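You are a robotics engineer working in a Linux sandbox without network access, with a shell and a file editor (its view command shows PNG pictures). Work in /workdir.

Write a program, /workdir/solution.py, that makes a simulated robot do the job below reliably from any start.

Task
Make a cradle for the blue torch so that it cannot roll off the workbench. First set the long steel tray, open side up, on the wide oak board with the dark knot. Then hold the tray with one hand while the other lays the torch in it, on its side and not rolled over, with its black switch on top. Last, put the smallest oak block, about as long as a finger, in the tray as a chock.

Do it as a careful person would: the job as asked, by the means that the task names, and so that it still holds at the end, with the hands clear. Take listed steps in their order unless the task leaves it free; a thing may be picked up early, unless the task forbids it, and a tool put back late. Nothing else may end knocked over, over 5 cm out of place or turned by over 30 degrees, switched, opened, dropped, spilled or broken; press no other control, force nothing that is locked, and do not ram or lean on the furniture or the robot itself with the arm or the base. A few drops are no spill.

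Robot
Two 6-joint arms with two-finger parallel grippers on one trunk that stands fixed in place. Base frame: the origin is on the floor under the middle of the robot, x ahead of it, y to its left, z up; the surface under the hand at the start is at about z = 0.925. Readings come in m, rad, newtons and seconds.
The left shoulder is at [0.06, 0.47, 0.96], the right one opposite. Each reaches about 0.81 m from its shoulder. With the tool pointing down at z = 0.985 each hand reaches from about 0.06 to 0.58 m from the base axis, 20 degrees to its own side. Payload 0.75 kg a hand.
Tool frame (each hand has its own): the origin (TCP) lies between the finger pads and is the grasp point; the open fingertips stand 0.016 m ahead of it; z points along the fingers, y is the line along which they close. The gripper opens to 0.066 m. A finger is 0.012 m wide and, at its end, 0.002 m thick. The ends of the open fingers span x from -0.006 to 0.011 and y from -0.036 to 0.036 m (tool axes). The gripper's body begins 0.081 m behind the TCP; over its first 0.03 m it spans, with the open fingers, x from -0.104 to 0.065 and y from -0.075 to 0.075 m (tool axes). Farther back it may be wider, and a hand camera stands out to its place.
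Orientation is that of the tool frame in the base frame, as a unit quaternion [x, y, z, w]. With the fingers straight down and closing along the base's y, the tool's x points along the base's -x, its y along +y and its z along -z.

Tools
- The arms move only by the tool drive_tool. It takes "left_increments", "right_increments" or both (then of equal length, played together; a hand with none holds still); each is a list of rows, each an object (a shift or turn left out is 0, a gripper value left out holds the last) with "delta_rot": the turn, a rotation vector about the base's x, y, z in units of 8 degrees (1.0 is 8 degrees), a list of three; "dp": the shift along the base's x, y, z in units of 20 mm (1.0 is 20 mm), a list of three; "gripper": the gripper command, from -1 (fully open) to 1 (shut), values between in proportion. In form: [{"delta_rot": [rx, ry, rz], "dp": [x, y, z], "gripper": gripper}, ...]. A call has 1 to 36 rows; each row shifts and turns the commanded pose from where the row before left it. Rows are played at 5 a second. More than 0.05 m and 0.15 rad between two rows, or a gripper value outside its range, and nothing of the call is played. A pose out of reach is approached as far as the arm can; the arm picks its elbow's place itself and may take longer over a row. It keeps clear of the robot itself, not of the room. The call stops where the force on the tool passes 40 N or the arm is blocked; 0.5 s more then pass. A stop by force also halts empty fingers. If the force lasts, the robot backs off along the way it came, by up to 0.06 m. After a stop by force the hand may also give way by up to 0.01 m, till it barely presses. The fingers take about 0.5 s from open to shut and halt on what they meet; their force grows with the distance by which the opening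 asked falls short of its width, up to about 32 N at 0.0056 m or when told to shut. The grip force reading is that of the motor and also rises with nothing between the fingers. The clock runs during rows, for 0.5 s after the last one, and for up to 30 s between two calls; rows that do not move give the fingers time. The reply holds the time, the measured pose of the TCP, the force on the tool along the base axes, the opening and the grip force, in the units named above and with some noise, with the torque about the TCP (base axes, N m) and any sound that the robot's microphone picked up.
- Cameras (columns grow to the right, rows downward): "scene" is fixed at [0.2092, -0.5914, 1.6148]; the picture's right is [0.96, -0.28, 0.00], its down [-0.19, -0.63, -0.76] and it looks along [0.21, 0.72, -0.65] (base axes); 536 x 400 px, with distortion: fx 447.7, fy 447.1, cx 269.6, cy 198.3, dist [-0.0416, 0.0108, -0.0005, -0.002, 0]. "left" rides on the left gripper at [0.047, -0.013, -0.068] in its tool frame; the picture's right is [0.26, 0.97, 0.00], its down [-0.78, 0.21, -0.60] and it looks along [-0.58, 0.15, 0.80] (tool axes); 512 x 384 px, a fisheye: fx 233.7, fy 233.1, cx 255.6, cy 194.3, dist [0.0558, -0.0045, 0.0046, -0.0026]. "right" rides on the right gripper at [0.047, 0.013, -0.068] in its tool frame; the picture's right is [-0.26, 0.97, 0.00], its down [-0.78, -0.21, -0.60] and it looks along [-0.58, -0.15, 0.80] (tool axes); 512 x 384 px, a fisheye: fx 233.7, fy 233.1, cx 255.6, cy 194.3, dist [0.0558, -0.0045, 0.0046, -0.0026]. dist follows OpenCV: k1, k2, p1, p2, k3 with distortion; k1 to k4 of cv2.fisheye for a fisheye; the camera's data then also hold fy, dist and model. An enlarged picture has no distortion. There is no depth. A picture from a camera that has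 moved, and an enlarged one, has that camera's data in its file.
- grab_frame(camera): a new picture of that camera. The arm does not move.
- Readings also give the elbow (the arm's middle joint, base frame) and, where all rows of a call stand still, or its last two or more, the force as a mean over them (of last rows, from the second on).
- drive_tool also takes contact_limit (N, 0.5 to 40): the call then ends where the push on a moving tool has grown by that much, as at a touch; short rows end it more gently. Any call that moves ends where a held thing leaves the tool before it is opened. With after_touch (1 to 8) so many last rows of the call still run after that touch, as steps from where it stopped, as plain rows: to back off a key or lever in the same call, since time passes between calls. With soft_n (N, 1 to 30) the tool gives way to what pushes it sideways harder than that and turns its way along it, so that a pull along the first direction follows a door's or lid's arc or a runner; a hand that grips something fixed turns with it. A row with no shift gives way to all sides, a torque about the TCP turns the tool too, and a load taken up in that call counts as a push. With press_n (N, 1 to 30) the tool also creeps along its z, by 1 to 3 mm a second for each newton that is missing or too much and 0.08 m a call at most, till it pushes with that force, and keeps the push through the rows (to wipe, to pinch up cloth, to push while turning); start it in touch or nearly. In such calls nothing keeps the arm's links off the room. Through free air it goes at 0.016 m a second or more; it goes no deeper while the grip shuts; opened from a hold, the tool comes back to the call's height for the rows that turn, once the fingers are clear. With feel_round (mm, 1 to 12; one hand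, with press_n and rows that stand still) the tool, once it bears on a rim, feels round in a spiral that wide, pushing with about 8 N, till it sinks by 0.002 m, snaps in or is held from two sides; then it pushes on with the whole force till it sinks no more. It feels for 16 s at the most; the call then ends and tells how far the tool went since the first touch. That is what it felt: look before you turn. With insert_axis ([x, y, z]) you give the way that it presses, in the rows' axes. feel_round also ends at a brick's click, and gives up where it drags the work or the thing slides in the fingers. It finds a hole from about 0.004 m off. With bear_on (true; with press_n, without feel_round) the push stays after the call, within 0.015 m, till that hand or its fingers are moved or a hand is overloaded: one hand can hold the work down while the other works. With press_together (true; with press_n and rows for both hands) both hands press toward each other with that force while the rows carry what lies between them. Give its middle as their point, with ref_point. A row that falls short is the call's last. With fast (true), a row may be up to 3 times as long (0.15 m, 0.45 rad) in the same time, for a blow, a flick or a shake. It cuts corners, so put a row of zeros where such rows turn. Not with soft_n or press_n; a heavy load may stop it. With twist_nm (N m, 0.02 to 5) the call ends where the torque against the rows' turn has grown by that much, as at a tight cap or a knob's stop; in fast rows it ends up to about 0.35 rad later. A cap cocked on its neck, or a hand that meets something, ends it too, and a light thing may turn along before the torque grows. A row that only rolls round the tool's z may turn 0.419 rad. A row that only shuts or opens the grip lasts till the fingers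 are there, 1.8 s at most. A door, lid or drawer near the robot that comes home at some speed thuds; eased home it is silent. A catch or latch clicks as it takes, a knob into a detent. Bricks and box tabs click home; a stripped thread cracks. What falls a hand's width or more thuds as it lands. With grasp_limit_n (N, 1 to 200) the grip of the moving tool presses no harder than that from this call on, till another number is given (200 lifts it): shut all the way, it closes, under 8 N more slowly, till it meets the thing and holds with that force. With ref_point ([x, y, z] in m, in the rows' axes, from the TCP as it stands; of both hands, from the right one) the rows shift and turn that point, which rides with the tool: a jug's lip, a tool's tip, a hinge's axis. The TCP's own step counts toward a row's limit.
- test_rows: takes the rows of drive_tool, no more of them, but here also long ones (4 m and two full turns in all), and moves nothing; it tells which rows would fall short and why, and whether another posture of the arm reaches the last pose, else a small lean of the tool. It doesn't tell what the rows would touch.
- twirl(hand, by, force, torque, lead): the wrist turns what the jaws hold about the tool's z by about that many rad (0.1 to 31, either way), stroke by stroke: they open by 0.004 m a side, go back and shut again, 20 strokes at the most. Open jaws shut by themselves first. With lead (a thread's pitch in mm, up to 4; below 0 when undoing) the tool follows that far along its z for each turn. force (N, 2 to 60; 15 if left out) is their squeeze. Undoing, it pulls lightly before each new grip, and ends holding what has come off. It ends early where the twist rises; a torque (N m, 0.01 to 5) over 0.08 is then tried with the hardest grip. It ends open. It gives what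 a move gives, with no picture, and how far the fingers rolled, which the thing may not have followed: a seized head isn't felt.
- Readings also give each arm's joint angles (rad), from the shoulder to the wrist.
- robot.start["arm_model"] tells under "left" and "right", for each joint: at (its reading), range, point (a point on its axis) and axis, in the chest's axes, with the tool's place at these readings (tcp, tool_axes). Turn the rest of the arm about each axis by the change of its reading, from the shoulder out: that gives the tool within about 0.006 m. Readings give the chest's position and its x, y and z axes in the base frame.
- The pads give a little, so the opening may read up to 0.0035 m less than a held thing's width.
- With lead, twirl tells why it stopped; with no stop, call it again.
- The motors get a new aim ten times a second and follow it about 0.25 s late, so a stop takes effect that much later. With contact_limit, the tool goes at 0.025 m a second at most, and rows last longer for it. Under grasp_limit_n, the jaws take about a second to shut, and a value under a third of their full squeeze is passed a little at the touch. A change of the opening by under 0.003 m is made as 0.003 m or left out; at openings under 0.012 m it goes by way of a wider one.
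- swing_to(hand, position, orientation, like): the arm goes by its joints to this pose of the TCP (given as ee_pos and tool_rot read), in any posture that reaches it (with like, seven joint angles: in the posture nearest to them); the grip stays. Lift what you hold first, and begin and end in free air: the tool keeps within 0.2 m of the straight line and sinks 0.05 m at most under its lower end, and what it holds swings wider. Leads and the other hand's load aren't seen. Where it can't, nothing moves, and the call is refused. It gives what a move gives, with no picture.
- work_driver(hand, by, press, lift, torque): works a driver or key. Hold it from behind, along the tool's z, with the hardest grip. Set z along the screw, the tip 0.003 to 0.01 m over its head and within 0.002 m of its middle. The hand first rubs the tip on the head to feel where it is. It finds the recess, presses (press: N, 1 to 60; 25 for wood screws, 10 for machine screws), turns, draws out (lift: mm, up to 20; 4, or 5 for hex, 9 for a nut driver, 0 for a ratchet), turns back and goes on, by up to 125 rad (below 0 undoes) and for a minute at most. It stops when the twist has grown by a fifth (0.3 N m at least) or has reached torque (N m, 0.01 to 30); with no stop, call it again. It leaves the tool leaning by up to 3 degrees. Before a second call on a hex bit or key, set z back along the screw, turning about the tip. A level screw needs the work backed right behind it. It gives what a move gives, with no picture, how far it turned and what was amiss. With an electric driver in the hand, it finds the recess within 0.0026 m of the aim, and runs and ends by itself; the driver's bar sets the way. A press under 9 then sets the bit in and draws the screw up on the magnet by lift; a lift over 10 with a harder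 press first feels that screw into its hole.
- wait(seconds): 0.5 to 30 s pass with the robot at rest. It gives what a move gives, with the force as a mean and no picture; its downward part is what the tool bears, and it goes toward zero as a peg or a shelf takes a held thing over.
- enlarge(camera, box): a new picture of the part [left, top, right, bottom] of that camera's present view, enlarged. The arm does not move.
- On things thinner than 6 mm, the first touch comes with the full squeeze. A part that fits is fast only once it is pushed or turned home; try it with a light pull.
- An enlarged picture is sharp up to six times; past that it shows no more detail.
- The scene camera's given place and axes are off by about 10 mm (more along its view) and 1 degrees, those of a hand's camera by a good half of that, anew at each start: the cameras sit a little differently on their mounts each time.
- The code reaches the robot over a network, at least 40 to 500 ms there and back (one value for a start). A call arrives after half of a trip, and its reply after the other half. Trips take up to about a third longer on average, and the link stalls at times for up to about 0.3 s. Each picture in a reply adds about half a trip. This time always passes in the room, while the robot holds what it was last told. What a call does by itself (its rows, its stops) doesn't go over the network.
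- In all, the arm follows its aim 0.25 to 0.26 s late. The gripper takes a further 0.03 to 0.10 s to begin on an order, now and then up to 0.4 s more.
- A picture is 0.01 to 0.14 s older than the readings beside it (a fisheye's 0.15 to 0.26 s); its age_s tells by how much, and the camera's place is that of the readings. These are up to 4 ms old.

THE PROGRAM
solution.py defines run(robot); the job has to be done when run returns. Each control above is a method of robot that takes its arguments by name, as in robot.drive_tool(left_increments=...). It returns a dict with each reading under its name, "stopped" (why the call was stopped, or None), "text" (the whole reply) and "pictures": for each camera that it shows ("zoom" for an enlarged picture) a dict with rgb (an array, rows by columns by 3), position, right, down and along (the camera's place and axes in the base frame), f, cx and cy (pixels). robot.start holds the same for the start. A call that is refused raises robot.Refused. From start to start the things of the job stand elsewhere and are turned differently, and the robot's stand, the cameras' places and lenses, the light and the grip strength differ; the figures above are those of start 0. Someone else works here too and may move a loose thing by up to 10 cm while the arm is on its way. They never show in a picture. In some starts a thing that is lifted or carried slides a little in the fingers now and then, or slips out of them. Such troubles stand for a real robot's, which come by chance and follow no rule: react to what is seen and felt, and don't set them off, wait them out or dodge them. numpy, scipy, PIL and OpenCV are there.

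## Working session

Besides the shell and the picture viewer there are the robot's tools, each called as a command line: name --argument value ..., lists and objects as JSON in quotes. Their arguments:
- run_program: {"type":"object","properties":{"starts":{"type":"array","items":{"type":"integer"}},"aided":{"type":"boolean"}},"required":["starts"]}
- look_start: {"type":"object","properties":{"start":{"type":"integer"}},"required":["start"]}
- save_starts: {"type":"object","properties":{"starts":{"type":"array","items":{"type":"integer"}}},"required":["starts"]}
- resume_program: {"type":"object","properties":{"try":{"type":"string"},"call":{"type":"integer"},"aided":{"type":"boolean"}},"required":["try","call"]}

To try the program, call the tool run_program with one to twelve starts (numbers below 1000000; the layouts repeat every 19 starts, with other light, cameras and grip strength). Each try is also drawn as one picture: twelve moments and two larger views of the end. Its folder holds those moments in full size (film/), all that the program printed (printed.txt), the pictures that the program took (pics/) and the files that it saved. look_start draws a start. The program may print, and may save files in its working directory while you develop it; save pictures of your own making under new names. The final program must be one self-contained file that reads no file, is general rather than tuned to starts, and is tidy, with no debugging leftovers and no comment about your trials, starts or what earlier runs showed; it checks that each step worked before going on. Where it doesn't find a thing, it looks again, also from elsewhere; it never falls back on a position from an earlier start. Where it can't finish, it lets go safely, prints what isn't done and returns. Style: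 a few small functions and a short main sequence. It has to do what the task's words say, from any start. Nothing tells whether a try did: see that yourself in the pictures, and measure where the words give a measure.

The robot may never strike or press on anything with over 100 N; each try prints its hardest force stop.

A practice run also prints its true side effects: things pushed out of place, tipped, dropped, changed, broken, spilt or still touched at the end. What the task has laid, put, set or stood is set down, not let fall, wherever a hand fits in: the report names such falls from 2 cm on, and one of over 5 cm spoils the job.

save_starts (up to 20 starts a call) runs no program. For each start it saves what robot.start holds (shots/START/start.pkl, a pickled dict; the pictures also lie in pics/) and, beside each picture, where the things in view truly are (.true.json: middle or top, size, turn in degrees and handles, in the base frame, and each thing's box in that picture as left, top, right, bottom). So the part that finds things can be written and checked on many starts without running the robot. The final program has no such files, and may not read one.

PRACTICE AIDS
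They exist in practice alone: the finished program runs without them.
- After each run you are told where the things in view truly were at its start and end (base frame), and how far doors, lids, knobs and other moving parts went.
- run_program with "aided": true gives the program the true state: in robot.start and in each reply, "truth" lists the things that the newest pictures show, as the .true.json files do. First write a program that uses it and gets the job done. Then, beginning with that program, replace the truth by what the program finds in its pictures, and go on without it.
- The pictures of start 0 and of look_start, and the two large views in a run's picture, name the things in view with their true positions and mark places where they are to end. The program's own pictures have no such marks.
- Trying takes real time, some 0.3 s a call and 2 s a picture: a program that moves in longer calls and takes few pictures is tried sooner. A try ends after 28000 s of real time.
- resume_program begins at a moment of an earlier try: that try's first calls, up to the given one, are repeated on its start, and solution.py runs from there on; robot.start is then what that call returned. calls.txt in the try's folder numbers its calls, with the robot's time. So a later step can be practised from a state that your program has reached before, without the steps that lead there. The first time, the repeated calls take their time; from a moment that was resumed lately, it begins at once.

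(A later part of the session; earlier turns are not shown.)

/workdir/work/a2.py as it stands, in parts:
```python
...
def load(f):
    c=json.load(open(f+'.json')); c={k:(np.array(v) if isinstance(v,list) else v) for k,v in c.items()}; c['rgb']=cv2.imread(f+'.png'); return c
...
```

```bash
cd /workdir && cat src/20_vision.py
```

```text
# ---------------------------------------------------------------- seeing

def sample(image, pixels):
    pixels = pixels.astype(np.float32)
    return cv2.remap(image, pixels[..., 0], pixels[..., 1], cv2.INTER_LINEAR, borderMode=cv2.BORDER_REPLICATE)


class View:
    """A picture, the correction of its camera's pose, and the (pose, solid) pairs in the way."""

    def __init__(self, picture, correction=np.eye(4), covers=()):
        self.picture, self.covers = picture, list(covers)
        axes = np.transpose([picture["right"], picture["down"], picture["along"]])
        self.pose = correction @ frame(picture["position"], axes)
        red, green, blue = cv2.split(cv2.GaussianBlur(picture["rgb"].astype(np.float32), (0, 0), 0.7))
        cool = (blue - red) / (blue + red + 20)
        bench = corners(np.arange(0.3, 0.8, 0.015), np.arange(-0.4, 0.5, 0.015), [BENCH_Z])
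        bench = bench[self.shows(bench)]
        cool -= np.percentile(sample(cool, self.project(bench)[None]) if len(bench) else cool, 30)
        # Each cue is higher on its thing than around it; a step of 1 is a faint edge.
        self.cues = {"blue": np.clip(cool, 0.1, 0.35) / 0.04, "steel": np.clip(cool, -0.01, 0.22) / 0.022,
                     "pale": np.log(blue + 15) / 0.1, "dark": -np.clip(green, 60, 110) / 12}
        self.cues["warm"] = -self.cues["steel"]
        self.wood = ((cool < 0.055) | (red > 215)).astype(np.float32)

    @property
    def eye(self):
        return self.pose[:3, 3]

    def project(self, points):
        lens = self.picture
        x, y, z = np.moveaxis(apply(inverse(self.pose), points), -1, 0)
        if lens.get("model") == "fisheye":
            radius = np.hypot(x, y) + 1e-12
            angle = np.minimum(np.arctan2(radius, z), 1.5)
            scale = angle * np.polyval([*lens["dist"][::-1], 1], angle ** 2) / radius
            x, y = x * scale, y * scale
        else:
            x, y = x / np.maximum(z, 1e-3), y / np.maximum(z, 1e-3)
            k1, k2, p1, p2, k3 = lens.get("dist", np.zeros(5))
            r2 = np.minimum(x * x + y * y, 1.5)
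            scale = np.polyval([k3, k2, k1, 1], r2)
            x, y = (x * scale + 2 * p1 * x * y + p2 * (r2 + 2 * x * x),
                    y * scale + 2 * p2 * x * y + p1 * (r2 + 2 * y * y))
        return np.stack([lens["cx"] + lens["f"] * x, lens["cy"] + lens.get("fy", lens["f"]) * y], -1)

    def shows(self, points):
        """Whether the points lie in the picture, with nothing known in front of them."""
        lens, pixels = self.picture, self.project(points)
        shown = np.all((pixels > 3) & (pixels < np.array(lens["rgb"].shape[1::-1]) - 4), -1)
        if lens.get("model") == "fisheye":
            shown &= np.linalg.norm(pixels - [lens["cx"], lens["cy"]], axis=-1) < 1.11 * lens["f"]
        for pose, solid in self.covers:
            local = inverse(pose)
            shown &= ~solid.hides(apply(local, self.eye), apply(local, points), 0.0015)
        return shown

    def edges(self, cue, points, tangents, normals, reach):
        """For each outline point the best edge within reach pixels: place, normal, strength."""
        pixels = self.project(points)
        along = unit(self.project(points + 1e-4 * tangents) - pixels)
        across = along[:, ::-1] * [1, -1]
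        across *= np.sign(np.sum(across * (self.project(points + 1e-4 * normals) - pixels), 1))[:, None]
        span = 4 if reach > 4 else 3
        steps = np.arange(-2 * reach - span, 2 * reach + span + 1) / 2
        lines = pixels[:, None] + steps[:, None] * across[:, None]
        profiles = np.mean([sample(self.cues[cue], lines + k * along[:, None]) for k in (-1.5, 0, 1.5)], 0)
        drops, steps = profiles[:, :-2 * span] - profiles[:, 2 * span:], steps[span:-span]
        best = np.clip(np.argmax(drops * np.exp(-0.3 * (steps / reach) ** 2), 1), 1, len(steps) - 2)
        before, peak, after = (drops[np.arange(len(best)), best + k] for k in (-1, 0, 1))
        shift = np.clip((before - after) / np.minimum(2 * (before - 2 * peak + after), -1e-9), -1, 1)
        return pixels + across * (steps[best] + shift / 2)[:, None], across, peak


def search(view, thing, guess, spread, yaw_spread, count=3):
    """The flat poses around a guess at which the picture best matches the thing's outline."""
    cell = max(thing.radius / 45, 0.002, max(spread) / 200)
    blur, rim = 1.6, int(1.4 * thing.radius / cell) + 4
    height = guess[2, 3] + thing.level
    xs, ys = (np.arange(-int(s / cell) - rim, int(s / cell) + rim + 1) * cell for s in spread)
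    grid = np.stack(np.meshgrid(guess[0, 3] + xs, guess[1, 3] + ys, height), -1)[:, :, 0]
    pixels = view.project(grid)
    slope = -np.array(np.gradient(cv2.GaussianBlur(sample(view.cues[thing.cue], pixels), (0, 0), blur))[::-1])
    slope *= view.shows(grid) / np.sqrt(np.sum(slope ** 2, 0) + (0.6 / blur) ** 2)
    if thing.cue == "pale":
        slope *= cv2.erode(sample(view.wood, pixels), np.ones((3, 3)))
    step = 2.5 * cell / thing.radius
    yaws = yaw_of(guess) + step * np.arange(-int(yaw_spread / step), int(yaw_spread / step) + 1)
    scores = []
    for yaw in yaws:
        points, _, normals = thing.outline(flat(*guess[:3, 3], yaw), view.eye, whole=False)
        shadow = view.eye + (points - view.eye) * (height - view.eye[2]) / (points[:, 2:] - view.eye[2])
        columns, rows = np.clip(np.rint((shadow - guess[:3, 3])[:, :2] / cell).astype(int), -rim, rim).T + rim
        score = 0
        for component, weights in zip(slope, unit(normals[:, :2]).T):
            stencil = np.zeros((2 * rim + 1, 2 * rim + 1), np.float32)
            np.add.at(stencil, (rows, columns), weights / len(points))
            score = score + cv2.matchTemplate(component.astype(np.float32), stencil, cv2.TM_CCORR)
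        scores.append(score)
    scores, found, near = np.array(scores), [], int(0.012 / cell)
    for _ in range(count):
        k, row, column = np.unravel_index(np.argmax(scores), scores.shape)
        found.append((scores[k, row, column], flat(*grid[row + rim, column + rim, :2], guess[2, 3], yaws[k])))
        alike = np.abs(wrap(yaws - yaws[k], thing.period)) < 0.5
        scores[alike, max(row - near, 0):row + near + 1, max(column - near, 0):column + near + 1] = -1
    return found


class Fit:
    """A thing's outline fitted to a picture, starting from a guess.

    The guess may slide and turn flat (giving pose), and then rise and tilt about the pivot
    (by skew). slack holds the likely sizes of the slide, turn, rise and tilt.
    """

    def __init__(self, view, thing, guess, pivot, slack, reaches=(14, 8, 5, 3, 3)):
        def unpack(x):
            return (frame((x[0], x[1], 0)) @ about(guess[:3, 3], turn(z=x[2])),
                    raised(about(pivot, turn(x[4], x[5])), x[3]))

        def misses(x):
            slide, skew = unpack(x * scale)
            return np.sum((view.project(apply(skew @ slide, points)) - pixels) * across, 1)

        scale, x = np.array(slack)[[0, 0, 1, 2, 3, 3]], np.zeros(6)
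        self.pose, self.skew, self.matched, self.support, self.strain = guess, np.eye(4), 0.0, 0.0, 0.0
        for reach in reaches:
            slide, skew = unpack(x * scale)
            outline = np.array(thing.outline(skew @ slide @ guess, view.eye))
            shown = view.shows(outline[0]) if outline.size else np.zeros(0, bool)
            if shown.sum() < 12:
                return
            pixels, across, strength = view.edges(thing.cue, *outline[:, shown], reach)
            pixels, across = pixels[strength > 1], across[strength > 1]
            points = apply(inverse(skew @ slide), outline[0, shown][strength > 1])
            for _ in range(4):
                miss = misses(x)
                slopes = np.transpose([(misses(x + 1e-3 * e) - miss) / 1e-3 for e in np.eye(6)])
                weighted = slopes.T * 0.25 / (1 + (miss / max(reach / 3, 1)) ** 2) ** 2
                x = x - np.linalg.solve(weighted @ slopes + np.eye(6), weighted @ miss + x)
        slide, self.skew = unpack(x * scale)
        self.pose = slide @ guess
        good = np.sum(np.abs(misses(x)) < 1.5)
        self.matched, self.support = good / len(shown), good / shown.sum()
        self.strain = np.linalg.norm(x[3:])

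    @property
    def sure(self):
        return self.matched > 0.25 and self.support > 0.66 and self.strain < 4


def best_fit(view, thing, guess, pivot, slack, spread, yaw_spread):
    """The best sure fit of a thing at or around a guess, with its merit; (0, None) if there is none."""
    found = search(view, thing, guess, spread, yaw_spread)
    fits = [(score, Fit(view, thing, pose, pivot, slack)) for score, pose in [(found[0][0], guess), *found]]
    rated = [(score + fit.matched - 0.03 * fit.strain, fit) for score, fit in fits if fit.sure]
    return max(rated, key=lambda pair: pair[0], default=(0, None))


def switch_roll(view, pose):
    """By how much the torch's switch is turned from the top about its axis; None if it is out of sight."""
    angles = np.arange(-180, 180, 3) * DEG
    outward = np.c_[0 * angles, -np.sin(angles), np.cos(angles)]
    axis = pose @ TORCH_AXIS
    points = apply(axis, 0.0168 * outward + corners(np.linspace(0.003, 0.014, 6), [0], [0])[:, None])
    shown = view.shows(points) & (np.sum(outward @ axis[:3, :3].T * unit(view.eye - points), -1) > 0.3)
    if not shown.any():
        return None
    pixels = view.project(points)
    blue = sample(view.picture["rgb"][..., 2].astype(np.float32), pixels)
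    black = shown & (sample(view.cues["blue"], pixels) < 7.5) & (blue < 0.75 * np.percentile(blue[shown], 75))
    share = black.mean(0)
    peak = np.argmax(sum(np.roll(share, k) for k in range(-6, 7)))
    near = np.arange(peak - 8, peak + 9) % len(angles)
    if share[near].sum() < 4:
        return None
    return np.angle(np.sum(share[near] * np.exp(1j * angles[near])))
```

```bash
cd /workdir && cat src/30_arm.py src/40_hand.py
```

```text
# ---------------------------------------------------------------- moving

UPPER_ARM, FOREARM, HAND = 0.30585, 0.3, 0.2
WIDE = 0.066
BODY_BOXES = [((-0.025, 0.025), (-0.075, 0.075), (-0.12, -0.07)),      # finger rail
              ((-0.104, 0.065), (-0.025, 0.025), (-0.125, -0.081)),    # camera brackets
              ((-0.04, 0.04), (-0.04, 0.04), (-0.24, -0.1))]           # wrist
BODY = [Solid(corners(*box)) for box in BODY_BOXES]
BODY_POINTS = np.vstack([corners(*(np.linspace(a, b, int((b - a) / 0.03) + 2) for a, b in box)) for box in BODY_BOXES])
# Cross-sections of a finger: x from, x to, y from, y to (from the jaw's plane), z.
FINGER_END = (-0.0027, 0.0072, 0.0001, 0.0014, 0.016), (-0.0154, 0.0144, 0.0036, 0.0174, -0.02)
FINGER_STEM = *FINGER_END, (-0.032, 0.012, 0.006, 0.03, -0.065)
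FINGER_ROOT = ((-0.01, 0.014, 0.003, 0.022, -0.018), (-0.01, 0.028, 0.003, 0.023, -0.032),
               (-0.01, 0.032, 0.003, 0.023, -0.046), (-0.01, 0.022, 0.003, 0.023, -0.07))


def fingers(opening, sections):
    points = np.vstack([corners(s[:2], s[2:4], s[4:]) for s in sections]) + [0, opening / 2, 0]
    return [Solid(points), Solid(points * [1, -1, 1])]


def hand_at(position, heading=0.0, pitch=0.0, roll=0.0):
    """A tool pose with the fingers pointing down, forward by pitch and to the left by roll."""
    return frame(position, turn(z=heading) @ turn(x=roll) @ turn(y=np.pi - pitch))


def wrist_of(pose):
    return pose[:3, 3] - HAND * pose[:3, 2]


def clearance(pose, obstacles):
    """How far a hand's body stays from the (pose, solid) obstacles."""
    return min(solid.distance(apply(inverse(place) @ pose, BODY_POINTS)).min() for place, solid in obstacles)


class Arm:
    """Moves a tool to true poses, as far as the errors of its readings have been learnt."""

    def __init__(self, robot, side):
        self.robot, self.side, self.reply = robot, side, robot.start
        chest = frame(robot.start["chest position"], np.transpose(robot.start["chest axes"]))
        self.shoulder = apply(chest, robot.start["arm_model"][side]["point"][1])
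        self.wrist_offsets, self.rise, self.aim = np.zeros(3), 0.0, self.reading

    @property
    def reading(self):
        return frame(self.reply[self.side + "_ee_pos"],
                     Rotation.from_quat(self.reply[self.side + "_tool_rot"]).as_matrix())

    @property
    def opening(self):
        return self.reply[self.side + "_opening"]

    @property
    def pose(self):
        return self.corrected(self.reading)

    def corrected(self, reading, sign=1):
        """The true pose at a reading or, with sign -1, the reading at a true pose."""
        error = turn(*sign * self.wrist_axes(reading) @ self.wrist_offsets)
        return raised(about(wrist_of(reading), error) @ reading, sign * self.rise)

    def learn(self, error):
        """Take in that the tool's true pose is error @ pose, in height and orientation."""
        true = error @ self.pose
        self.wrist_offsets += np.linalg.solve(self.wrist_axes(self.reading), turn_vector(error[:3, :3]))
        self.rise += true[2, 3] - self.pose[2, 3]

    def bearing(self, point):
        return np.arctan2(*(point - self.shoulder)[1::-1])

    def forearm(self, reading):
        """The forearm's axes (z along it), and the wrist's distance and bearing from the shoulder."""
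        x, y, z = wrist = wrist_of(reading) - self.shoulder
        stretch, bearing = np.linalg.norm(wrist), np.arctan2(y, x)
        bend = np.arccos(min((FOREARM ** 2 + stretch ** 2 - UPPER_ARM ** 2) / (2 * FOREARM * stretch), 1))
        return turn(z=bearing) @ turn(y=np.arctan2(np.hypot(x, y), z) + bend), stretch, bearing

    def wrist_axes(self, reading):
        along, tool = self.forearm(reading)[0][:, 2], reading[:3, 2]
        return np.transpose([along, unit(np.cross(along, tool)), tool])

    def posture(self, reading):
        """The wrist's distance and bearing from the shoulder, and its three joint angles."""
        axes, stretch, bearing = self.forearm(reading)
        m = axes.T @ reading[:3, :3]
        return stretch, bearing, np.arctan2(m[1, 2], m[0, 2]), np.arccos(m[2, 2]), np.arctan2(m[2, 1], -m[2, 0])

    def effort(self, pose):
        """How awkward a pose is for the arm: 0 when easy, 1 near its limits."""
        stretch, _, twist, flex, spin = self.posture(self.corrected(pose, -1))
        return max(0, (stretch - 0.53) / 0.06, (0.26 - stretch) / 0.06, (abs(twist) - 1.0) / 0.6,
                   (flex - 1.85) / 0.25, (0.7 - flex) / 0.35, (abs(spin) - 2.3) / 0.6)

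    def within_reach(self, pose):
        """The pose, drawn back toward the shoulder as far as the arm needs."""
        back = unit((self.shoulder - wrist_of(pose)) * [1, 1, 0])
        poses = (frame(back * way) @ pose for way in np.arange(0, 0.3, 0.003))
        return next((p for p in poses if self.effort(p) < 1), pose)

    def play(self, rows, **options):
        """Play rows and let the arm settle; tells whether they ran to their end."""
        rows = rows + [{}]
        for k in range(0, len(rows), 36):
            self.reply = self.robot.drive_tool(**{self.side + "_increments": rows[k:k + 36]}, **options)
            if self.reply["stopped"] or "out of reach" in self.reply["text"]:
                self.aim = self.reading
                return False
        return True

    def drive(self, aim, step):
        """Move the commanded pose, the wrist going straight and the hand turning the way it can."""
        start, self.aim = self.aim, aim
        change = np.subtract(self.posture(aim), self.posture(start))
        yaw = change[1] - change[4]
        rest = turn_vector(turn(z=-yaw) @ aim[:3, :3] @ start[:3, :3].T)
        angle = abs(yaw + rest[2]) + np.linalg.norm(rest[:2])
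        count = int(max(np.linalg.norm(aim[:3, 3] - start[:3, 3]) / step, angle / min(6 * step, 0.12))) + 1
        poses = []
        for t in np.linspace(0, 1, count + 1):
            rotation = turn(z=t * yaw) @ turn(*t * rest) @ start[:3, :3]
            poses.append(frame((1 - t) * wrist_of(start) + t * wrist_of(aim) + HAND * rotation[:, 2], rotation))
        return self.play([{"dp": ((b - a)[:3, 3] / 0.02).tolist(),
                           "delta_rot": (turn_vector(b[:3, :3] @ a[:3, :3].T) / (8 * DEG)).tolist()}
                          for a, b in zip(poses, poses[1:])])

    def nudge(self, pose, step=0.008):
        """Shift the command by what still lies between the tool and a pose."""
        now = self.pose
        return self.drive(frame(self.aim[:3, 3] + (pose - now)[:3, 3], pose[:3, :3] @ now[:3, :3].T @ self.aim[:3, :3]),
                          step)

    def move(self, pose, tolerance=0.015, step=0.02):
        """Go to a pose, as near as it is in reach, and correct what the soft joints leave over."""
        pose = self.within_reach(pose)
        if apart(self.pose, pose) > 0.08 or pose[2, 3] > self.pose[2, 3] + 0.015:
            self.drive(raised(self.corrected(pose, -1), 0.008), step)
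        for _ in range(3):
            if apart(self.pose, pose) > tolerance:
                self.nudge(pose, step / 2)
        if apart(self.pose, pose) > 0.025:
            raise Trouble(f"the {self.side} hand was held up")

    def sink(self, pose):
        """Come down to a pose from a little above, ending on a downward stroke."""
        self.move(raised(pose, 0.018), 0.004)
        self.nudge(raised(pose, 0.007), 0.005)
        self.nudge(pose, 0.004)

    def touch_down(self, pose):
        """Sink to a pose and on, until what is under the hand takes the load."""
        self.sink(raised(pose, 0.001))
        for _ in range(5):
            height = self.pose[2, 3]
            if not self.drive(raised(self.aim, -0.003), 0.003):
                break
            if self.pose[2, 3] > height - 0.0012 and height < pose[2, 3] + 0.005:
                break

    def set_jaws(self, opening, force=200):
        self.play([{"gripper": float(np.clip(1 - 2 * opening / WIDE, -1, 1))}, {}], grasp_limit_n=force)


# ---------------------------------------------------------------- eye and hand together

# How far a fit may slide, turn, rise and tilt from its guess.
UNKNOWN_ARM = 0.02, 0.1, 0.012, 0.06
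KNOWN_ARM = 0.02, 0.1, 0.005, 0.004
IN_THE_AIR = 0.01, 0.1, 0.008, 0.1
IN_THE_SCENE = 0.01, 0.1, 0.015, 0.012


def scene_places(picture, thing, count):
    """The likeliest poses of a thing on the bench, by the scene camera."""
    view = View(picture)
    found = search(view, thing, flat(0.52, 0, BENCH_Z, 0), (0.3, 0.52), thing.period / 2, count)
    return [Fit(view, thing, pose, view.eye, IN_THE_SCENE, (3, 2, 2)).pose for _, pose in found]


def lies_over(pose, place, half_length, half_width):
    x, y, _ = apply(inverse(place), pose[:3, 3])
    return abs(x) < half_length and abs(y) < half_width


class Hand(Arm):
    """An arm with its camera, and its own idea of where the things are."""

    def __init__(self, robot, side, places):
        super().__init__(robot, side)
        self.places, self.mount, self.other, self.load = dict(places), np.eye(4), None, None

    def body(self):
        return [(self.pose, solid) for solid in BODY]

    def jaws(self):
        return [(self.pose, solid) for part in (FINGER_STEM, FINGER_ROOT) for solid in fingers(self.opening, part)]

    def obstacles(self, but):
        """The other hand and the known things, as (pose, solid) pairs."""
        things = [(pose, solid) for thing, pose in self.places.items() if thing not in but for solid in thing.solids]
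        return things + self.other.body() + self.other.jaws()

    def picture(self):
        return self.robot.grab_frame(camera=self.side)["pictures"][self.side]

    def view(self, thing, picture=None):
        """A view in which to find a thing; the open tray hides only the board."""
        covers = self.jaws() + self.obstacles(but=(thing,) if thing is BOARD else (thing, TRAY))
        return View(picture or self.picture(), self.pose @ self.mount @ inverse(self.reading), covers)

    def calibrate_camera(self):
        """Find how the camera truly sits, from the open fingers against two backgrounds."""
        picture = self.picture()
        view = View({**picture, "rgb": np.maximum(picture["rgb"], self.robot.start["pictures"][self.side]["rgb"])})
        ends = Thing("fingers", "dark", 0, fingers(WIDE, FINGER_END))
        fit = Fit(view, ends, self.reading, view.eye, (0.007, 0.006, 0.007, 0.006), (30, 20, 10, 5, 3))
        if fit.matched > 0.4:
            self.mount = inverse(fit.skew @ fit.pose) @ self.reading

    def vantage(self, point, lean, swing=0.0):
        """An easy pose from which the camera sees all round a point."""
        heading = self.bearing(point) + swing
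        poses = [hand_at(point, heading, pitch * DEG) @ frame((0.05, 0, -0.19)) for pitch in range(lean, 45, 5)]
        return next((pose for pose in poses if self.effort(pose) < 0.7), poses[-1])

    def level_under(self, thing, pose):
        """The height of what would bear a thing at a pose."""
        if thing in (TORCH, BLOCK) and lies_over(pose, self.places[TRAY], 0.1, 0.052):
            return self.places[TRAY][2, 3] + FLOOR
        return BOARD_Z if thing is not BOARD and lies_over(pose, self.places[BOARD], 0.1, 0.07) else BENCH_Z

    def find(self, view, thing, guess, spread, yaw_spread, slack=KNOWN_ARM):
        """Find a thing at rest around a guess, note its place, and learn from it how the hand stands."""
        around = corners(*[np.linspace(-spread, spread, 9)] * 2, [0])
        rated = []
        for level in {self.level_under(thing, frame(step) @ guess) for step in around}:
            looks = CHOCK if thing is BLOCK and level not in (BENCH_Z, BOARD_Z) else thing
            merit, fit = best_fit(view, looks, flat(*guess[:2, 3], level, yaw_of(guess)), self.pose[:3, 3], slack,
                                  (spread, spread), yaw_spread)
            if fit and self.level_under(thing, fit.pose) == level:
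                rated.append((merit, fit))
        if not rated:
            return False
        fit = max(rated, key=lambda pair: pair[0])[1]
        seen = inverse(self.pose) @ fit.skew @ fit.pose
        self.learn(inverse(fit.skew))
        self.places[thing] = flat(*(self.pose @ seen)[:2, 3], fit.pose[2, 3], yaw_of(self.pose @ seen))
        return True

    def track(self, thing, picture=None):
        """Look again at a thing that should be where it was; tells how far off it lies."""
        before = self.places[thing]
        if not self.find(self.view(thing, picture), thing, before, 0.025, 0.15):
            raise Trouble(f"the {thing.name} is not where it was")
        return apart(before, self.places[thing])

    def outlooks(self, thing):
        """Where to look for a thing and from which side: its last place, the scene camera's hints, all over."""
        for swing in (0, 0.7, -0.7):
            yield self.places[thing], swing
        self.park()
        for pose in scene_places(self.robot.grab_frame(camera="scene")["pictures"]["scene"], thing, 3):
            yield pose, 0
        for x, y in itertools.product((0.4, 0.58), (0.0, 0.18, 0.36)):
            yield flat(x, np.copysign(y, self.shoulder[1]), BENCH_Z, 0), 0

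    def spot(self, thing, lean=10, slack=KNOWN_ARM):
        """Look for a thing from above until it is found; returns the picture that shows it."""
        for guess, swing in self.outlooks(thing):
            self.move(self.vantage(guess[:3, 3] + thing.level * UP, lean, swing))
            picture = self.picture()
            if self.find(self.view(thing, picture), thing, guess, 0.15, thing.period / 2, slack):
                return picture
        raise Trouble(f"the {thing.name} is nowhere to be seen")

    def measure_load(self, thing, guess, picture=None):
        """The pose of a thing that hangs in the air near a guess, or None."""
        fit = best_fit(self.view(thing, picture), thing, guess, guess[:3, 3], IN_THE_AIR, (0.025, 0.025), 0.2)[1]
        return fit and fit.skew @ fit.pose

    def reach_for(self, thing, grip, opening):
        """Bring the open fingers to a grip on a thing, steering by the camera on the way down."""
        self.move(raised(self.places[thing] @ grip, 0.1))
        self.set_jaws(opening)
        self.track(thing)
        for _ in range(4):
            self.move(raised(self.places[thing] @ grip, 0.05), 0.004)
            if self.track(thing) < 0.004:
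                return self.sink(self.places[thing] @ grip)
        raise Trouble(f"the {thing.name} keeps moving")

    def clasp(self, thing, least, most, force=200):
        """Shut the fingers, and check that what they hold is as thick as expected."""
        self.set_jaws(0, force)
        if not least < self.opening < most:
            raise Trouble(f"the {self.side} hand missed the {thing.name}")
        self.load = thing, inverse(self.pose) @ self.places[thing], least

    def carry(self, *poses, tolerance=0.015):
        """Take the held thing through poses, checking that it stays in the fingers."""
        thing, held, least = self.load
        for pose in poses:
            self.move(pose @ inverse(held), tolerance, 0.015)
            self.places[thing] = self.pose @ held
            if self.opening < least:
                self.load = None
                raise Trouble(f"the {thing.name} slipped out of the fingers")

    def set_down(self, pose, gap):
        """Lower the held thing to a pose until it rests, open by a gap and draw the fingers up."""
        thing, held, _ = self.load
        self.touch_down(pose @ inverse(held))
        self.places[thing] = flat(*(self.pose @ held)[:2, 3], pose[2, 3], yaw_of(pose))
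        self.let_go(gap)

    def let_go(self, gap=0.016):
        self.set_jaws(self.opening + gap)
        self.load = None
        self.move(raised(self.pose, 0.06), step=0.01)

    def park(self):
        """Rise clear of the things and draw back toward the shoulder."""
        self.move(raised(self.pose, max(BENCH_Z + 0.17 - self.pose[2, 3], 0)))
        inward = -np.sign(self.shoulder[1])
        self.move(hand_at(self.shoulder + [0.25, 0.15 * inward, 0.17], 0.5 * inward))
        self.set_jaws(WIDE)
```

```bash
cd /workdir && cat work/build.py work/dbg.py work/ev.py work/sheet.py work/mont.py
```

```text
import glob,sys
parts=sorted(glob.glob('/workdir/src/*.py'))
src=''.join(open(p).read() for p in parts).rstrip()+'\n'
open('/workdir/work/core.py','w').write(src)
if len(sys.argv)>1:
    extra=''.join('\n\n'+open(a).read() for a in sys.argv[1:] if a!='final')
    open('/workdir/solution.py','w').write(src+extra)
"""development helpers appended to experiments"""
import pickle
np.set_printoptions(precision=1,suppress=True,linewidth=200)
NAMES={'magnetic parts tray':('tray',90),'thick oak sample':('board',90),'torch':('torch',0),'oak scrap':('block',0)}
class Rec:
    def __init__(s, robot):
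        s.r=robot; s.start=robot.start; s.Refused=robot.Refused; s.log=[('start',{},robot.start)]; s.truth={}; s.note(robot.start)
    def note(s,r):
        for t in r.get('truth',[]):
            if t['name'] in NAMES: s.truth[NAMES[t['name']][0]]=t
    def __getattr__(s,name):
        def f(**k):
            r=getattr(s.r,name)(**k); s.log.append((name,k,r)); s.note(r)
            if r.get('stopped'): print('   STOP',len(s.log)-1,r['stopped'])
            if 'out of reach' in r['text']: print('   SHORT',len(s.log)-1,[l for l in r['text'].split('\n') if 'out of reach' in l])
            return r
        return f
    def save(s): pickle.dump(s.log,open('log.pkl','wb'))
    def pose(s,n):
        t=s.truth[n]; return flat(*t['centre'][:2],t['foot_top_z'][0],(t['yaw']+NAMES[t['name']][1])*DEG)
    def say(s,n):
        t=s.truth[n]; return f"{n} {t['centre']} yaw {t['yaw']} tilt {t['tilt']} z {t['foot_top_z']}"
def gap(a,b): 
    return f"{(a[:3,3]-b[:3,3])*1000}mm {turn_vector(a[:3,:3]@b[:3,:3].T)/DEG}deg"
def zoom_at(rb,p,half=45):
    u=View(rb.start['pictures']['scene']).project(np.array(p)); u=np.clip(u,[half*1.33,half],[535-half*1.33,399-half])
    return rb.enlarge(camera='scene',box=[int(u[0]-half*1.33),int(u[1]-half),int(u[0]+half*1.33),int(u[1]+half)])
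"""offline helpers: replay pictures of a logged run"""
import sys; sys.path.insert(0,'/workdir/work')
from core import *
exec(open('/workdir/work/dbg.py').read())
from mont import mont
THINGS={t.name:t for t in (TRAY,BOARD,TORCH,BLOCK)}
class Fake:
    def __init__(s,r): s.start=r; s.pic=None
    def grab_frame(s,camera): return s.pic
    def enlarge(s,camera,box): return s.pic
def replay(run,side):
    """yields (index, arm, reply with the picture, Rec-like truth) for each picture of that hand"""
    log=pickle.load(open(f'/workdir/runs/{run}/log.pkl','rb')); rb=Fake(log[0][2]); a=Arm(rb,side); tr=Rec.__new__(Rec); tr.truth={}
    for i,(n,k,r) in enumerate(log):
        tr.note(r)
        if side+'_ee_pos' in r: a.reply=r
        if n=='grab_frame' and k['camera']==side: rb.pic=r; yield i,a,tr
def draw(view,items,scale=2,im=None):
    if im is None: im=cv2.resize(view.picture['rgb'][...,::-1],None,fx=scale,fy=scale,interpolation=cv2.INTER_CUBIC)
    for th,pose,col in items:
        P=th.outline(pose,view.eye)[0]
        if not len(P): continue
        for u,sh in zip(view.project(P),view.shows(P)):
            if np.all(np.abs(u)<3000): cv2.circle(im,tuple(np.rint(((u+.5)*scale-.5)*8).astype(int)),8 if sh else 4,col if sh else (128,128,128),-1,cv2.LINE_AA,3)
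    return im
import sys, cv2, numpy as np, os
sys.path.insert(0,'/workdir/work')
from mont import mont
out=sys.argv[1]; cols=int(sys.argv[2]); sc=float(os.environ.get('SC',1))
ims=[]
for f in sys.argv[3:]:
    im=cv2.imread(f)
    if sc!=1: im=cv2.resize(im,None,fx=sc,fy=sc,interpolation=cv2.INTER_AREA if sc<1 else cv2.INTER_CUBIC)
    cv2.putText(im,os.path.basename(f)[:-4],(5,18),0,0.55,(0,255,255),1)
    ims.append(im)
cv2.imwrite(out,mont(ims,cols))
import pickle, numpy as np, cv2, sys
def mont(ims, cols):
    h=max(i.shape[0] for i in ims); w=max(i.shape[1] for i in ims)
    rows=(len(ims)+cols-1)//cols
    M=np.zeros((rows*h,cols*w,3),np.uint8)
    for k,i in enumerate(ims):
        M[(k//cols)*h:(k//cols)*h+i.shape[0],(k%cols)*w:(k%cols)*w+i.shape[1]]=i
    return M
if __name__=='__main__':
  for g in range(0,20,6):
    ims=[]
    for s in range(g,min(g+6,20)):
        d=pickle.load(open(f'shots/{s}/start.pkl','rb'))
        im=d['pictures']['scene']['rgb'][:,:,::-1].copy()
        cv2.putText(im,str(s),(5,25),0,0.8,(0,255,255),2)
        ims.append(im)
    cv2.imwrite(f'work/m{g}.png',mont(ims,3))
```

View /workdir/work/m0.png

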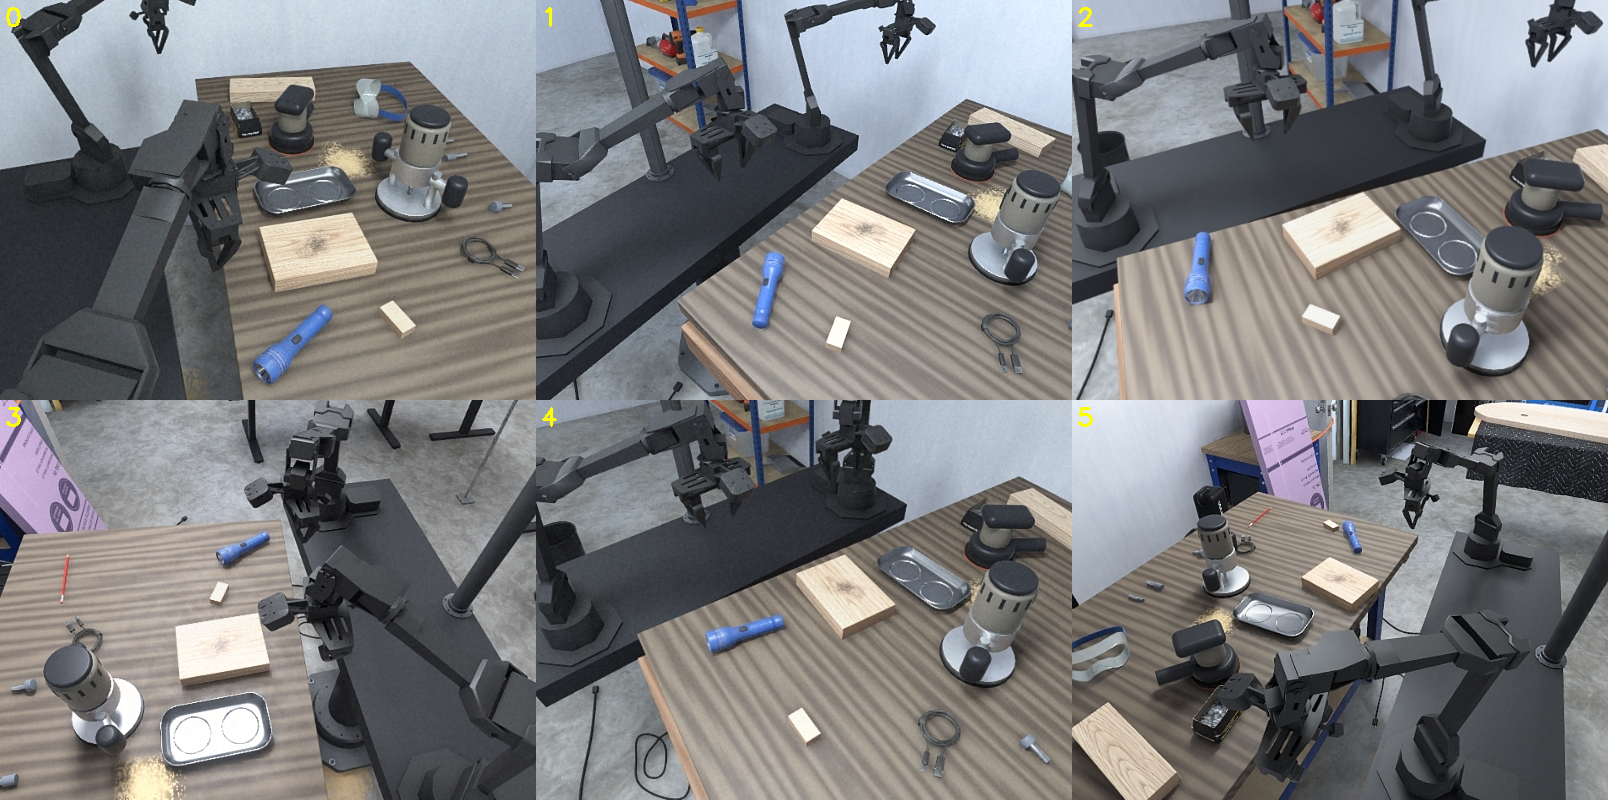

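```bash
cd /workdir && cat work/t_scene.py; cat work/e3.py; python3 - <<'E'
import json,glob,numpy as np
for s in range(19):
    f=glob.glob(f'shots/{s}/pics/*scene.true.json')
    if not f: f=glob.glob(f'shots/{s}/**/*scene*.true.json',recursive=True)
    d=json.load(open(f[0]))
    d=d if isinstance(d,list) else d.get('things',d)
    o={t['name']:t for t in d}
    print(s,*[f"{n[:5]} {o[n]['centre'][0]:.3f},{o[n]['centre'][1]:.3f},{o[n]['yaw']:.0f}" for n in ['magnetic parts tray','thick oak sample','torch','oak scrap'] if n in o],sep=' | ')
    if s==0: print([(t['name'],t['centre'],t.get('size')) for t in d])
E
```

```text
import sys; sys.path.insert(0,'work')
from core import *
import pickle,json,time,glob
from mont import mont
N={'magnetic parts tray':(TRAY,90),'thick oak sample':(BOARD,90),'torch':(TORCH,0),'oak scrap':(BLOCK,0)}
def draw(im,v,th,pose,col=(0,255,0)):
    for u in v.project(th.outline(pose,v.eye)[0]): cv2.circle(im,tuple(np.round(u).astype(int)),0,col,-1)
if __name__=='__main__':
  for s in sorted(int(p.split('/')[1]) for p in glob.glob('shots/*')):
    d=pickle.load(open(f'shots/{s}/start.pkl','rb')); v=View(d['pictures']['scene']); t0=time.time(); line=f'{s:3d} '
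    T={t['name']:t for t in json.load(open(f'shots/{s}/pics/000_scene.true.json'))['things']}
    for n,(th,o) in N.items():
        c=search(v,th,flat(0.52,0.0,BENCH_Z,0),(0.3,0.52),th.period/2,4)
        F=[Fit(v,th,p,v.eye,(0.01,0.1,0.015,0.012),(3,2,2)) for sc,p in c]
        if n not in T: line+=f'| {th.name} none '; continue
        t=T[n]; e=[np.linalg.norm(f.pose[:2,3]-t['centre'][:2]) for f in F]; ye=[wrap(yaw_of(f.pose)-(t['yaw']+o)*DEG,th.period)/DEG for f in F]
        ok=[a<0.06 and abs(b)<15 for a,b in zip(e,ye)]; bad=[i for i in range(4) if not ok[i]]
        line+=f'| {th.name} {"ok " if ok[0] else "BAD"} {e[0]*1000:3.0f} {ye[0]:3.0f} {c[0][0]:.2f}/{F[0].matched:.2f} ('+(f'{max(c[i][0] for i in bad):.2f}/{max(F[i].matched for i in bad):.2f}' if bad else '')+') '
    print(line,f'{time.time()-t0:.1f}s')
def run(robot):
    rb=Rec(robot); L=Arm(rb,'left'); R=Arm(rb,'right')
    def shot(a,tag): a.look(); rb.log[-1][1]['tag']=tag
    def best(a,T,grips): return min(grips,key=lambda g:a.effort(raised(T@g,0.04))+0.1*abs(a.posture(T@g)[4]))
    try:
        P=lambda n:rb.pose(n)
        L.move(L.vantage(P('board')[:3,3]+.038*UP,lean=20)); shot(L,'board')
        L.move(L.vantage(P('tray')[:3,3]+.02*UP)); shot(L,'tray')
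        R.move(R.vantage(P('board')[:3,3]+.038*UP,lean=30)); shot(R,'board')
        G=best(L,P('tray'),[flat(0,0,0,h)@hand_at((0,0.06,0.024),0,15*DEG,-20*DEG) for h in (0,np.pi)])
        L.set_jaws(0.03)
        for h in (0.10,0.05): L.move(L.within_reach(raised(P('tray')@G,h))); shot(L,'tray')
        L.move(L.within_reach(raised(P('tray')@G,0.12)))
        for n,s in (('torch',0.01),('block',0)):
            R.move(R.vantage(P(n)[:3,3]+.02*UP,0.15)); shot(R,n)
            G=best(R,P(n),[hand_at((s,0,0.02),h,25*DEG) for h in (0,np.pi)])
            for h in (0.10,0.07,0.05): R.move(R.within_reach(raised(P(n)@G,h))); shot(R,n)
            R.move(R.within_reach(raised(P(n)@G,0.12)))
        last={}
        for i,(n,k,r) in enumerate(rb.log):
            for t in r.get('truth',[]):
                if t['name'] in last and np.linalg.norm(np.subtract(t['centre'],last[t['name']]['centre']))>0.003:
                    print('MOVED',i,t['name'],last[t['name']]['centre'],last[t['name']]['yaw'],'->',t['centre'],t['yaw'],t['tilt'],prev,r.get('left_ee_pos'),r.get('right_ee_pos'))
                if 'centre' in t: last[t['name']]=t
            if 'left_ee_pos' in r: prev=(r['left_ee_pos'],r['right_ee_pos'])
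    finally: rb.save()
0 | magne 0.521,0.148,-90 | thick 0.477,-0.034,-94 | torch 0.374,-0.212,-150 | oak s 0.556,-0.220,-77Traceback (most recent call last):
  File "<stdin>", line 9, in <module>
KeyError: 'centre'
```

```bash
cd /workdir && cat > work/layouts.py <<'E'
import json,glob,numpy as np,pickle
def layout(s):
    o={}
    for f in glob.glob(f'/workdir/shots/{s}/pics/*.true.json'):
        for t in json.load(open(f))['things']:
            if 'centre' in t: o[t['name']]=t
    return o
if __name__=='__main__':
  for s in range(19):
    o=layout(s); d=pickle.load(open(f'/workdir/shots/{s}/start.pkl','rb'))
    print(s,*[f"{n[:5]} {o[n]['centre'][0]:.3f},{o[n]['centre'][1]:.3f},{o[n]['yaw']:.0f}" for n in ['magnetic parts tray','thick oak sample','torch','oak scrap'] if n in o],'L',np.round(d['left_ee_pos'],2),'R',np.round(d['right_ee_pos'],2),sep=' | ')
  for t in layout(0).values(): print({k:v for k,v in t.items() if k in('name','centre','size','yaw','foot_top_z')})
E
python3 work/layouts.py
```

```text
0 | magne 0.521,0.148,-90 | thick 0.477,-0.034,-94 | torch 0.374,-0.212,-150 | oak s 0.556,-0.220,-77 | L | [0.27 0.64 1.13] | R | [ 0.26 -0.13  1.14]
1 | magne 0.571,0.298,-90 | thick 0.510,0.068,94 | torch 0.436,-0.185,120 | oak s 0.606,-0.176,106 | L | [0.23 0.67 1.13] | R | [ 0.27 -0.1   1.13]
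2 | magne 0.521,0.148,-90 | thick 0.419,-0.037,3 | torch 0.365,-0.317,-20 | oak s 0.584,-0.166,-144 | L | [0.27 0.63 1.13] | R | [ 0.27 -0.12  1.14]
3 | magne 0.521,0.248,-90 | thick 0.485,0.065,90 | torch 0.378,-0.247,25 | oak s 0.469,-0.101,61 | L | [0.3  0.19 1.14] | R | [ 0.27 -0.1   1.14]
4 | magne 0.521,0.248,-90 | thick 0.449,0.060,82 | torch 0.405,-0.176,-104 | oak s 0.650,-0.211,-5 | L | [0.3  0.19 1.14] | R | [ 0.26 -0.12  1.14]
5 | magne 0.571,0.248,-90 | thick 0.450,0.046,74 | torch 0.511,-0.217,-55 | oak s 0.623,-0.274,-26 | L | [0.25 0.66 1.13] | R | [ 0.27 -0.1   1.14]
6 | magne 0.521,0.248,-90 | thick 0.514,0.068,-178 | torch 0.374,-0.066,-73 | oak s 0.636,-0.269,-4 | L | [0.3  0.19 1.14] | R | [ 0.28 -0.08  1.13]
7 | magne 0.521,0.248,-90 | thick 0.484,0.036,-99 | torch 0.349,-0.125,12 | oak s 0.522,-0.174,-168 | L | [0.24 0.67 1.13] | R | [ 0.28 -0.06  1.13]
8 | magne 0.521,0.198,-90 | thick 0.461,-0.012,-75 | torch 0.490,-0.296,-17 | oak s 0.532,-0.166,72 | L | [0.26 0.65 1.13] | R | [ 0.26 -0.13  1.14]
9 | magne 0.521,0.198,-90 | thick 0.483,0.025,-80 | torch 0.404,-0.284,-9 | oak s 0.563,-0.186,-108 | L | [0.26 0.65 1.13] | R | [ 0.27 -0.1   1.14]
10 | magne 0.521,0.248,-90 | thick 0.506,0.058,-15 | torch 0.363,-0.261,45 | oak s 0.593,-0.268,138 | L | [0.26 0.66 1.13] | R | [ 0.27 -0.12  1.14]
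11 | magne 0.521,0.148,-90 | thick 0.496,-0.039,114 | torch 0.421,-0.333,16 | oak s 0.684,-0.283,77 | L | [0.28 0.62 1.13] | R | [ 0.26 -0.14  1.14]
12 | magne 0.521,0.148,-90 | thick 0.524,-0.069,-5 | torch 0.346,-0.213,25 | oak s 0.513,-0.299,46 | L | [0.28 0.63 1.13] | R | [ 0.3  -0.18  1.17]
13 | magne 0.521,0.248,-90 | thick 0.484,0.047,131 | torch 0.380,-0.159,20 | oak s 0.623,-0.277,-125 | L | [0.25 0.66 1.15] | R | [ 0.28 -0.08  1.13]
14 | magne 0.521,0.248,-90 | thick 0.457,0.048,-106 | torch 0.407,-0.169,46 | oak s 0.636,-0.215,107 | L | [0.31 0.17 1.14] | R | [ 0.27 -0.09  1.13]
15 | magne 0.521,0.148,-90 | thick 0.470,-0.051,80 | torch 0.463,-0.306,76 | oak s 0.669,-0.192,-37 | L | [0.27 0.63 1.13] | R | [ 0.3  -0.2   1.17]
16 | magne 0.521,0.148,-90 | thick 0.453,-0.041,104 | torch 0.390,-0.272,23 | oak s 0.615,-0.243,17 | L | [0.27 0.63 1.13] | R | [ 0.26 -0.12  1.14]
17 | magne 0.521,0.298,-90 | thick 0.530,0.096,-90 | torch 0.408,-0.088,141 | oak s 0.571,-0.167,-134 | L | [0.22 0.68 1.13] | R | [ 0.28 -0.06  1.13]
18 | magne 0.521,0.248,-90 | thick 0.478,0.049,-102 | torch 0.421,-0.226,3 | oak s 0.594,-0.112,114 | L | [0.24 0.67 1.13] | R | [ 0.28 -0.08  1.13]
{'name': 'magnetic parts tray', 'centre': [0.521, 0.148, 0.937], 'size': [0.125, 0.225, 0.024], 'yaw': -90.0, 'foot_top_z': [0.925, 0.949]}
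{'name': 'thick oak sample', 'centre': [0.477, -0.034, 0.944], 'size': [0.14, 0.2, 0.038], 'yaw': -94.0, 'foot_top_z': [0.925, 0.963]}
{'name': 'torch', 'centre': [0.374, -0.212, 0.947], 'size': [0.167, 0.044, 0.044], 'yaw': -150.0, 'foot_top_z': [0.925, 0.969]}
{'name': 'oak scrap', 'centre': [0.556, -0.22, 0.935], 'size': [0.06, 0.03, 0.02], 'yaw': -77.0, 'foot_top_z': [0.925, 0.945]}
{'name': 'box of wood screws', 'centre': [0.465, 0.476, 0.951], 'size': [0.112, 0.072, 0.052], 'yaw': -90.0, 'foot_top_z': [0.925, 0.977]}
{'name': 'long oak offcut', 'centre': [0.593, 0.633, 0.944], 'size': [0.09, 0.26, 0.038], 'yaw': -104.0, 'foot_top_z': [0.925, 0.963]}
{'name': 'orbital sander', 'centre': [0.586, 0.391, 0.995], 'size': [0.193, 0.125, 0.14], 'yaw': 50.0, 'foot_top_z': [0.925, 1.065]}
```

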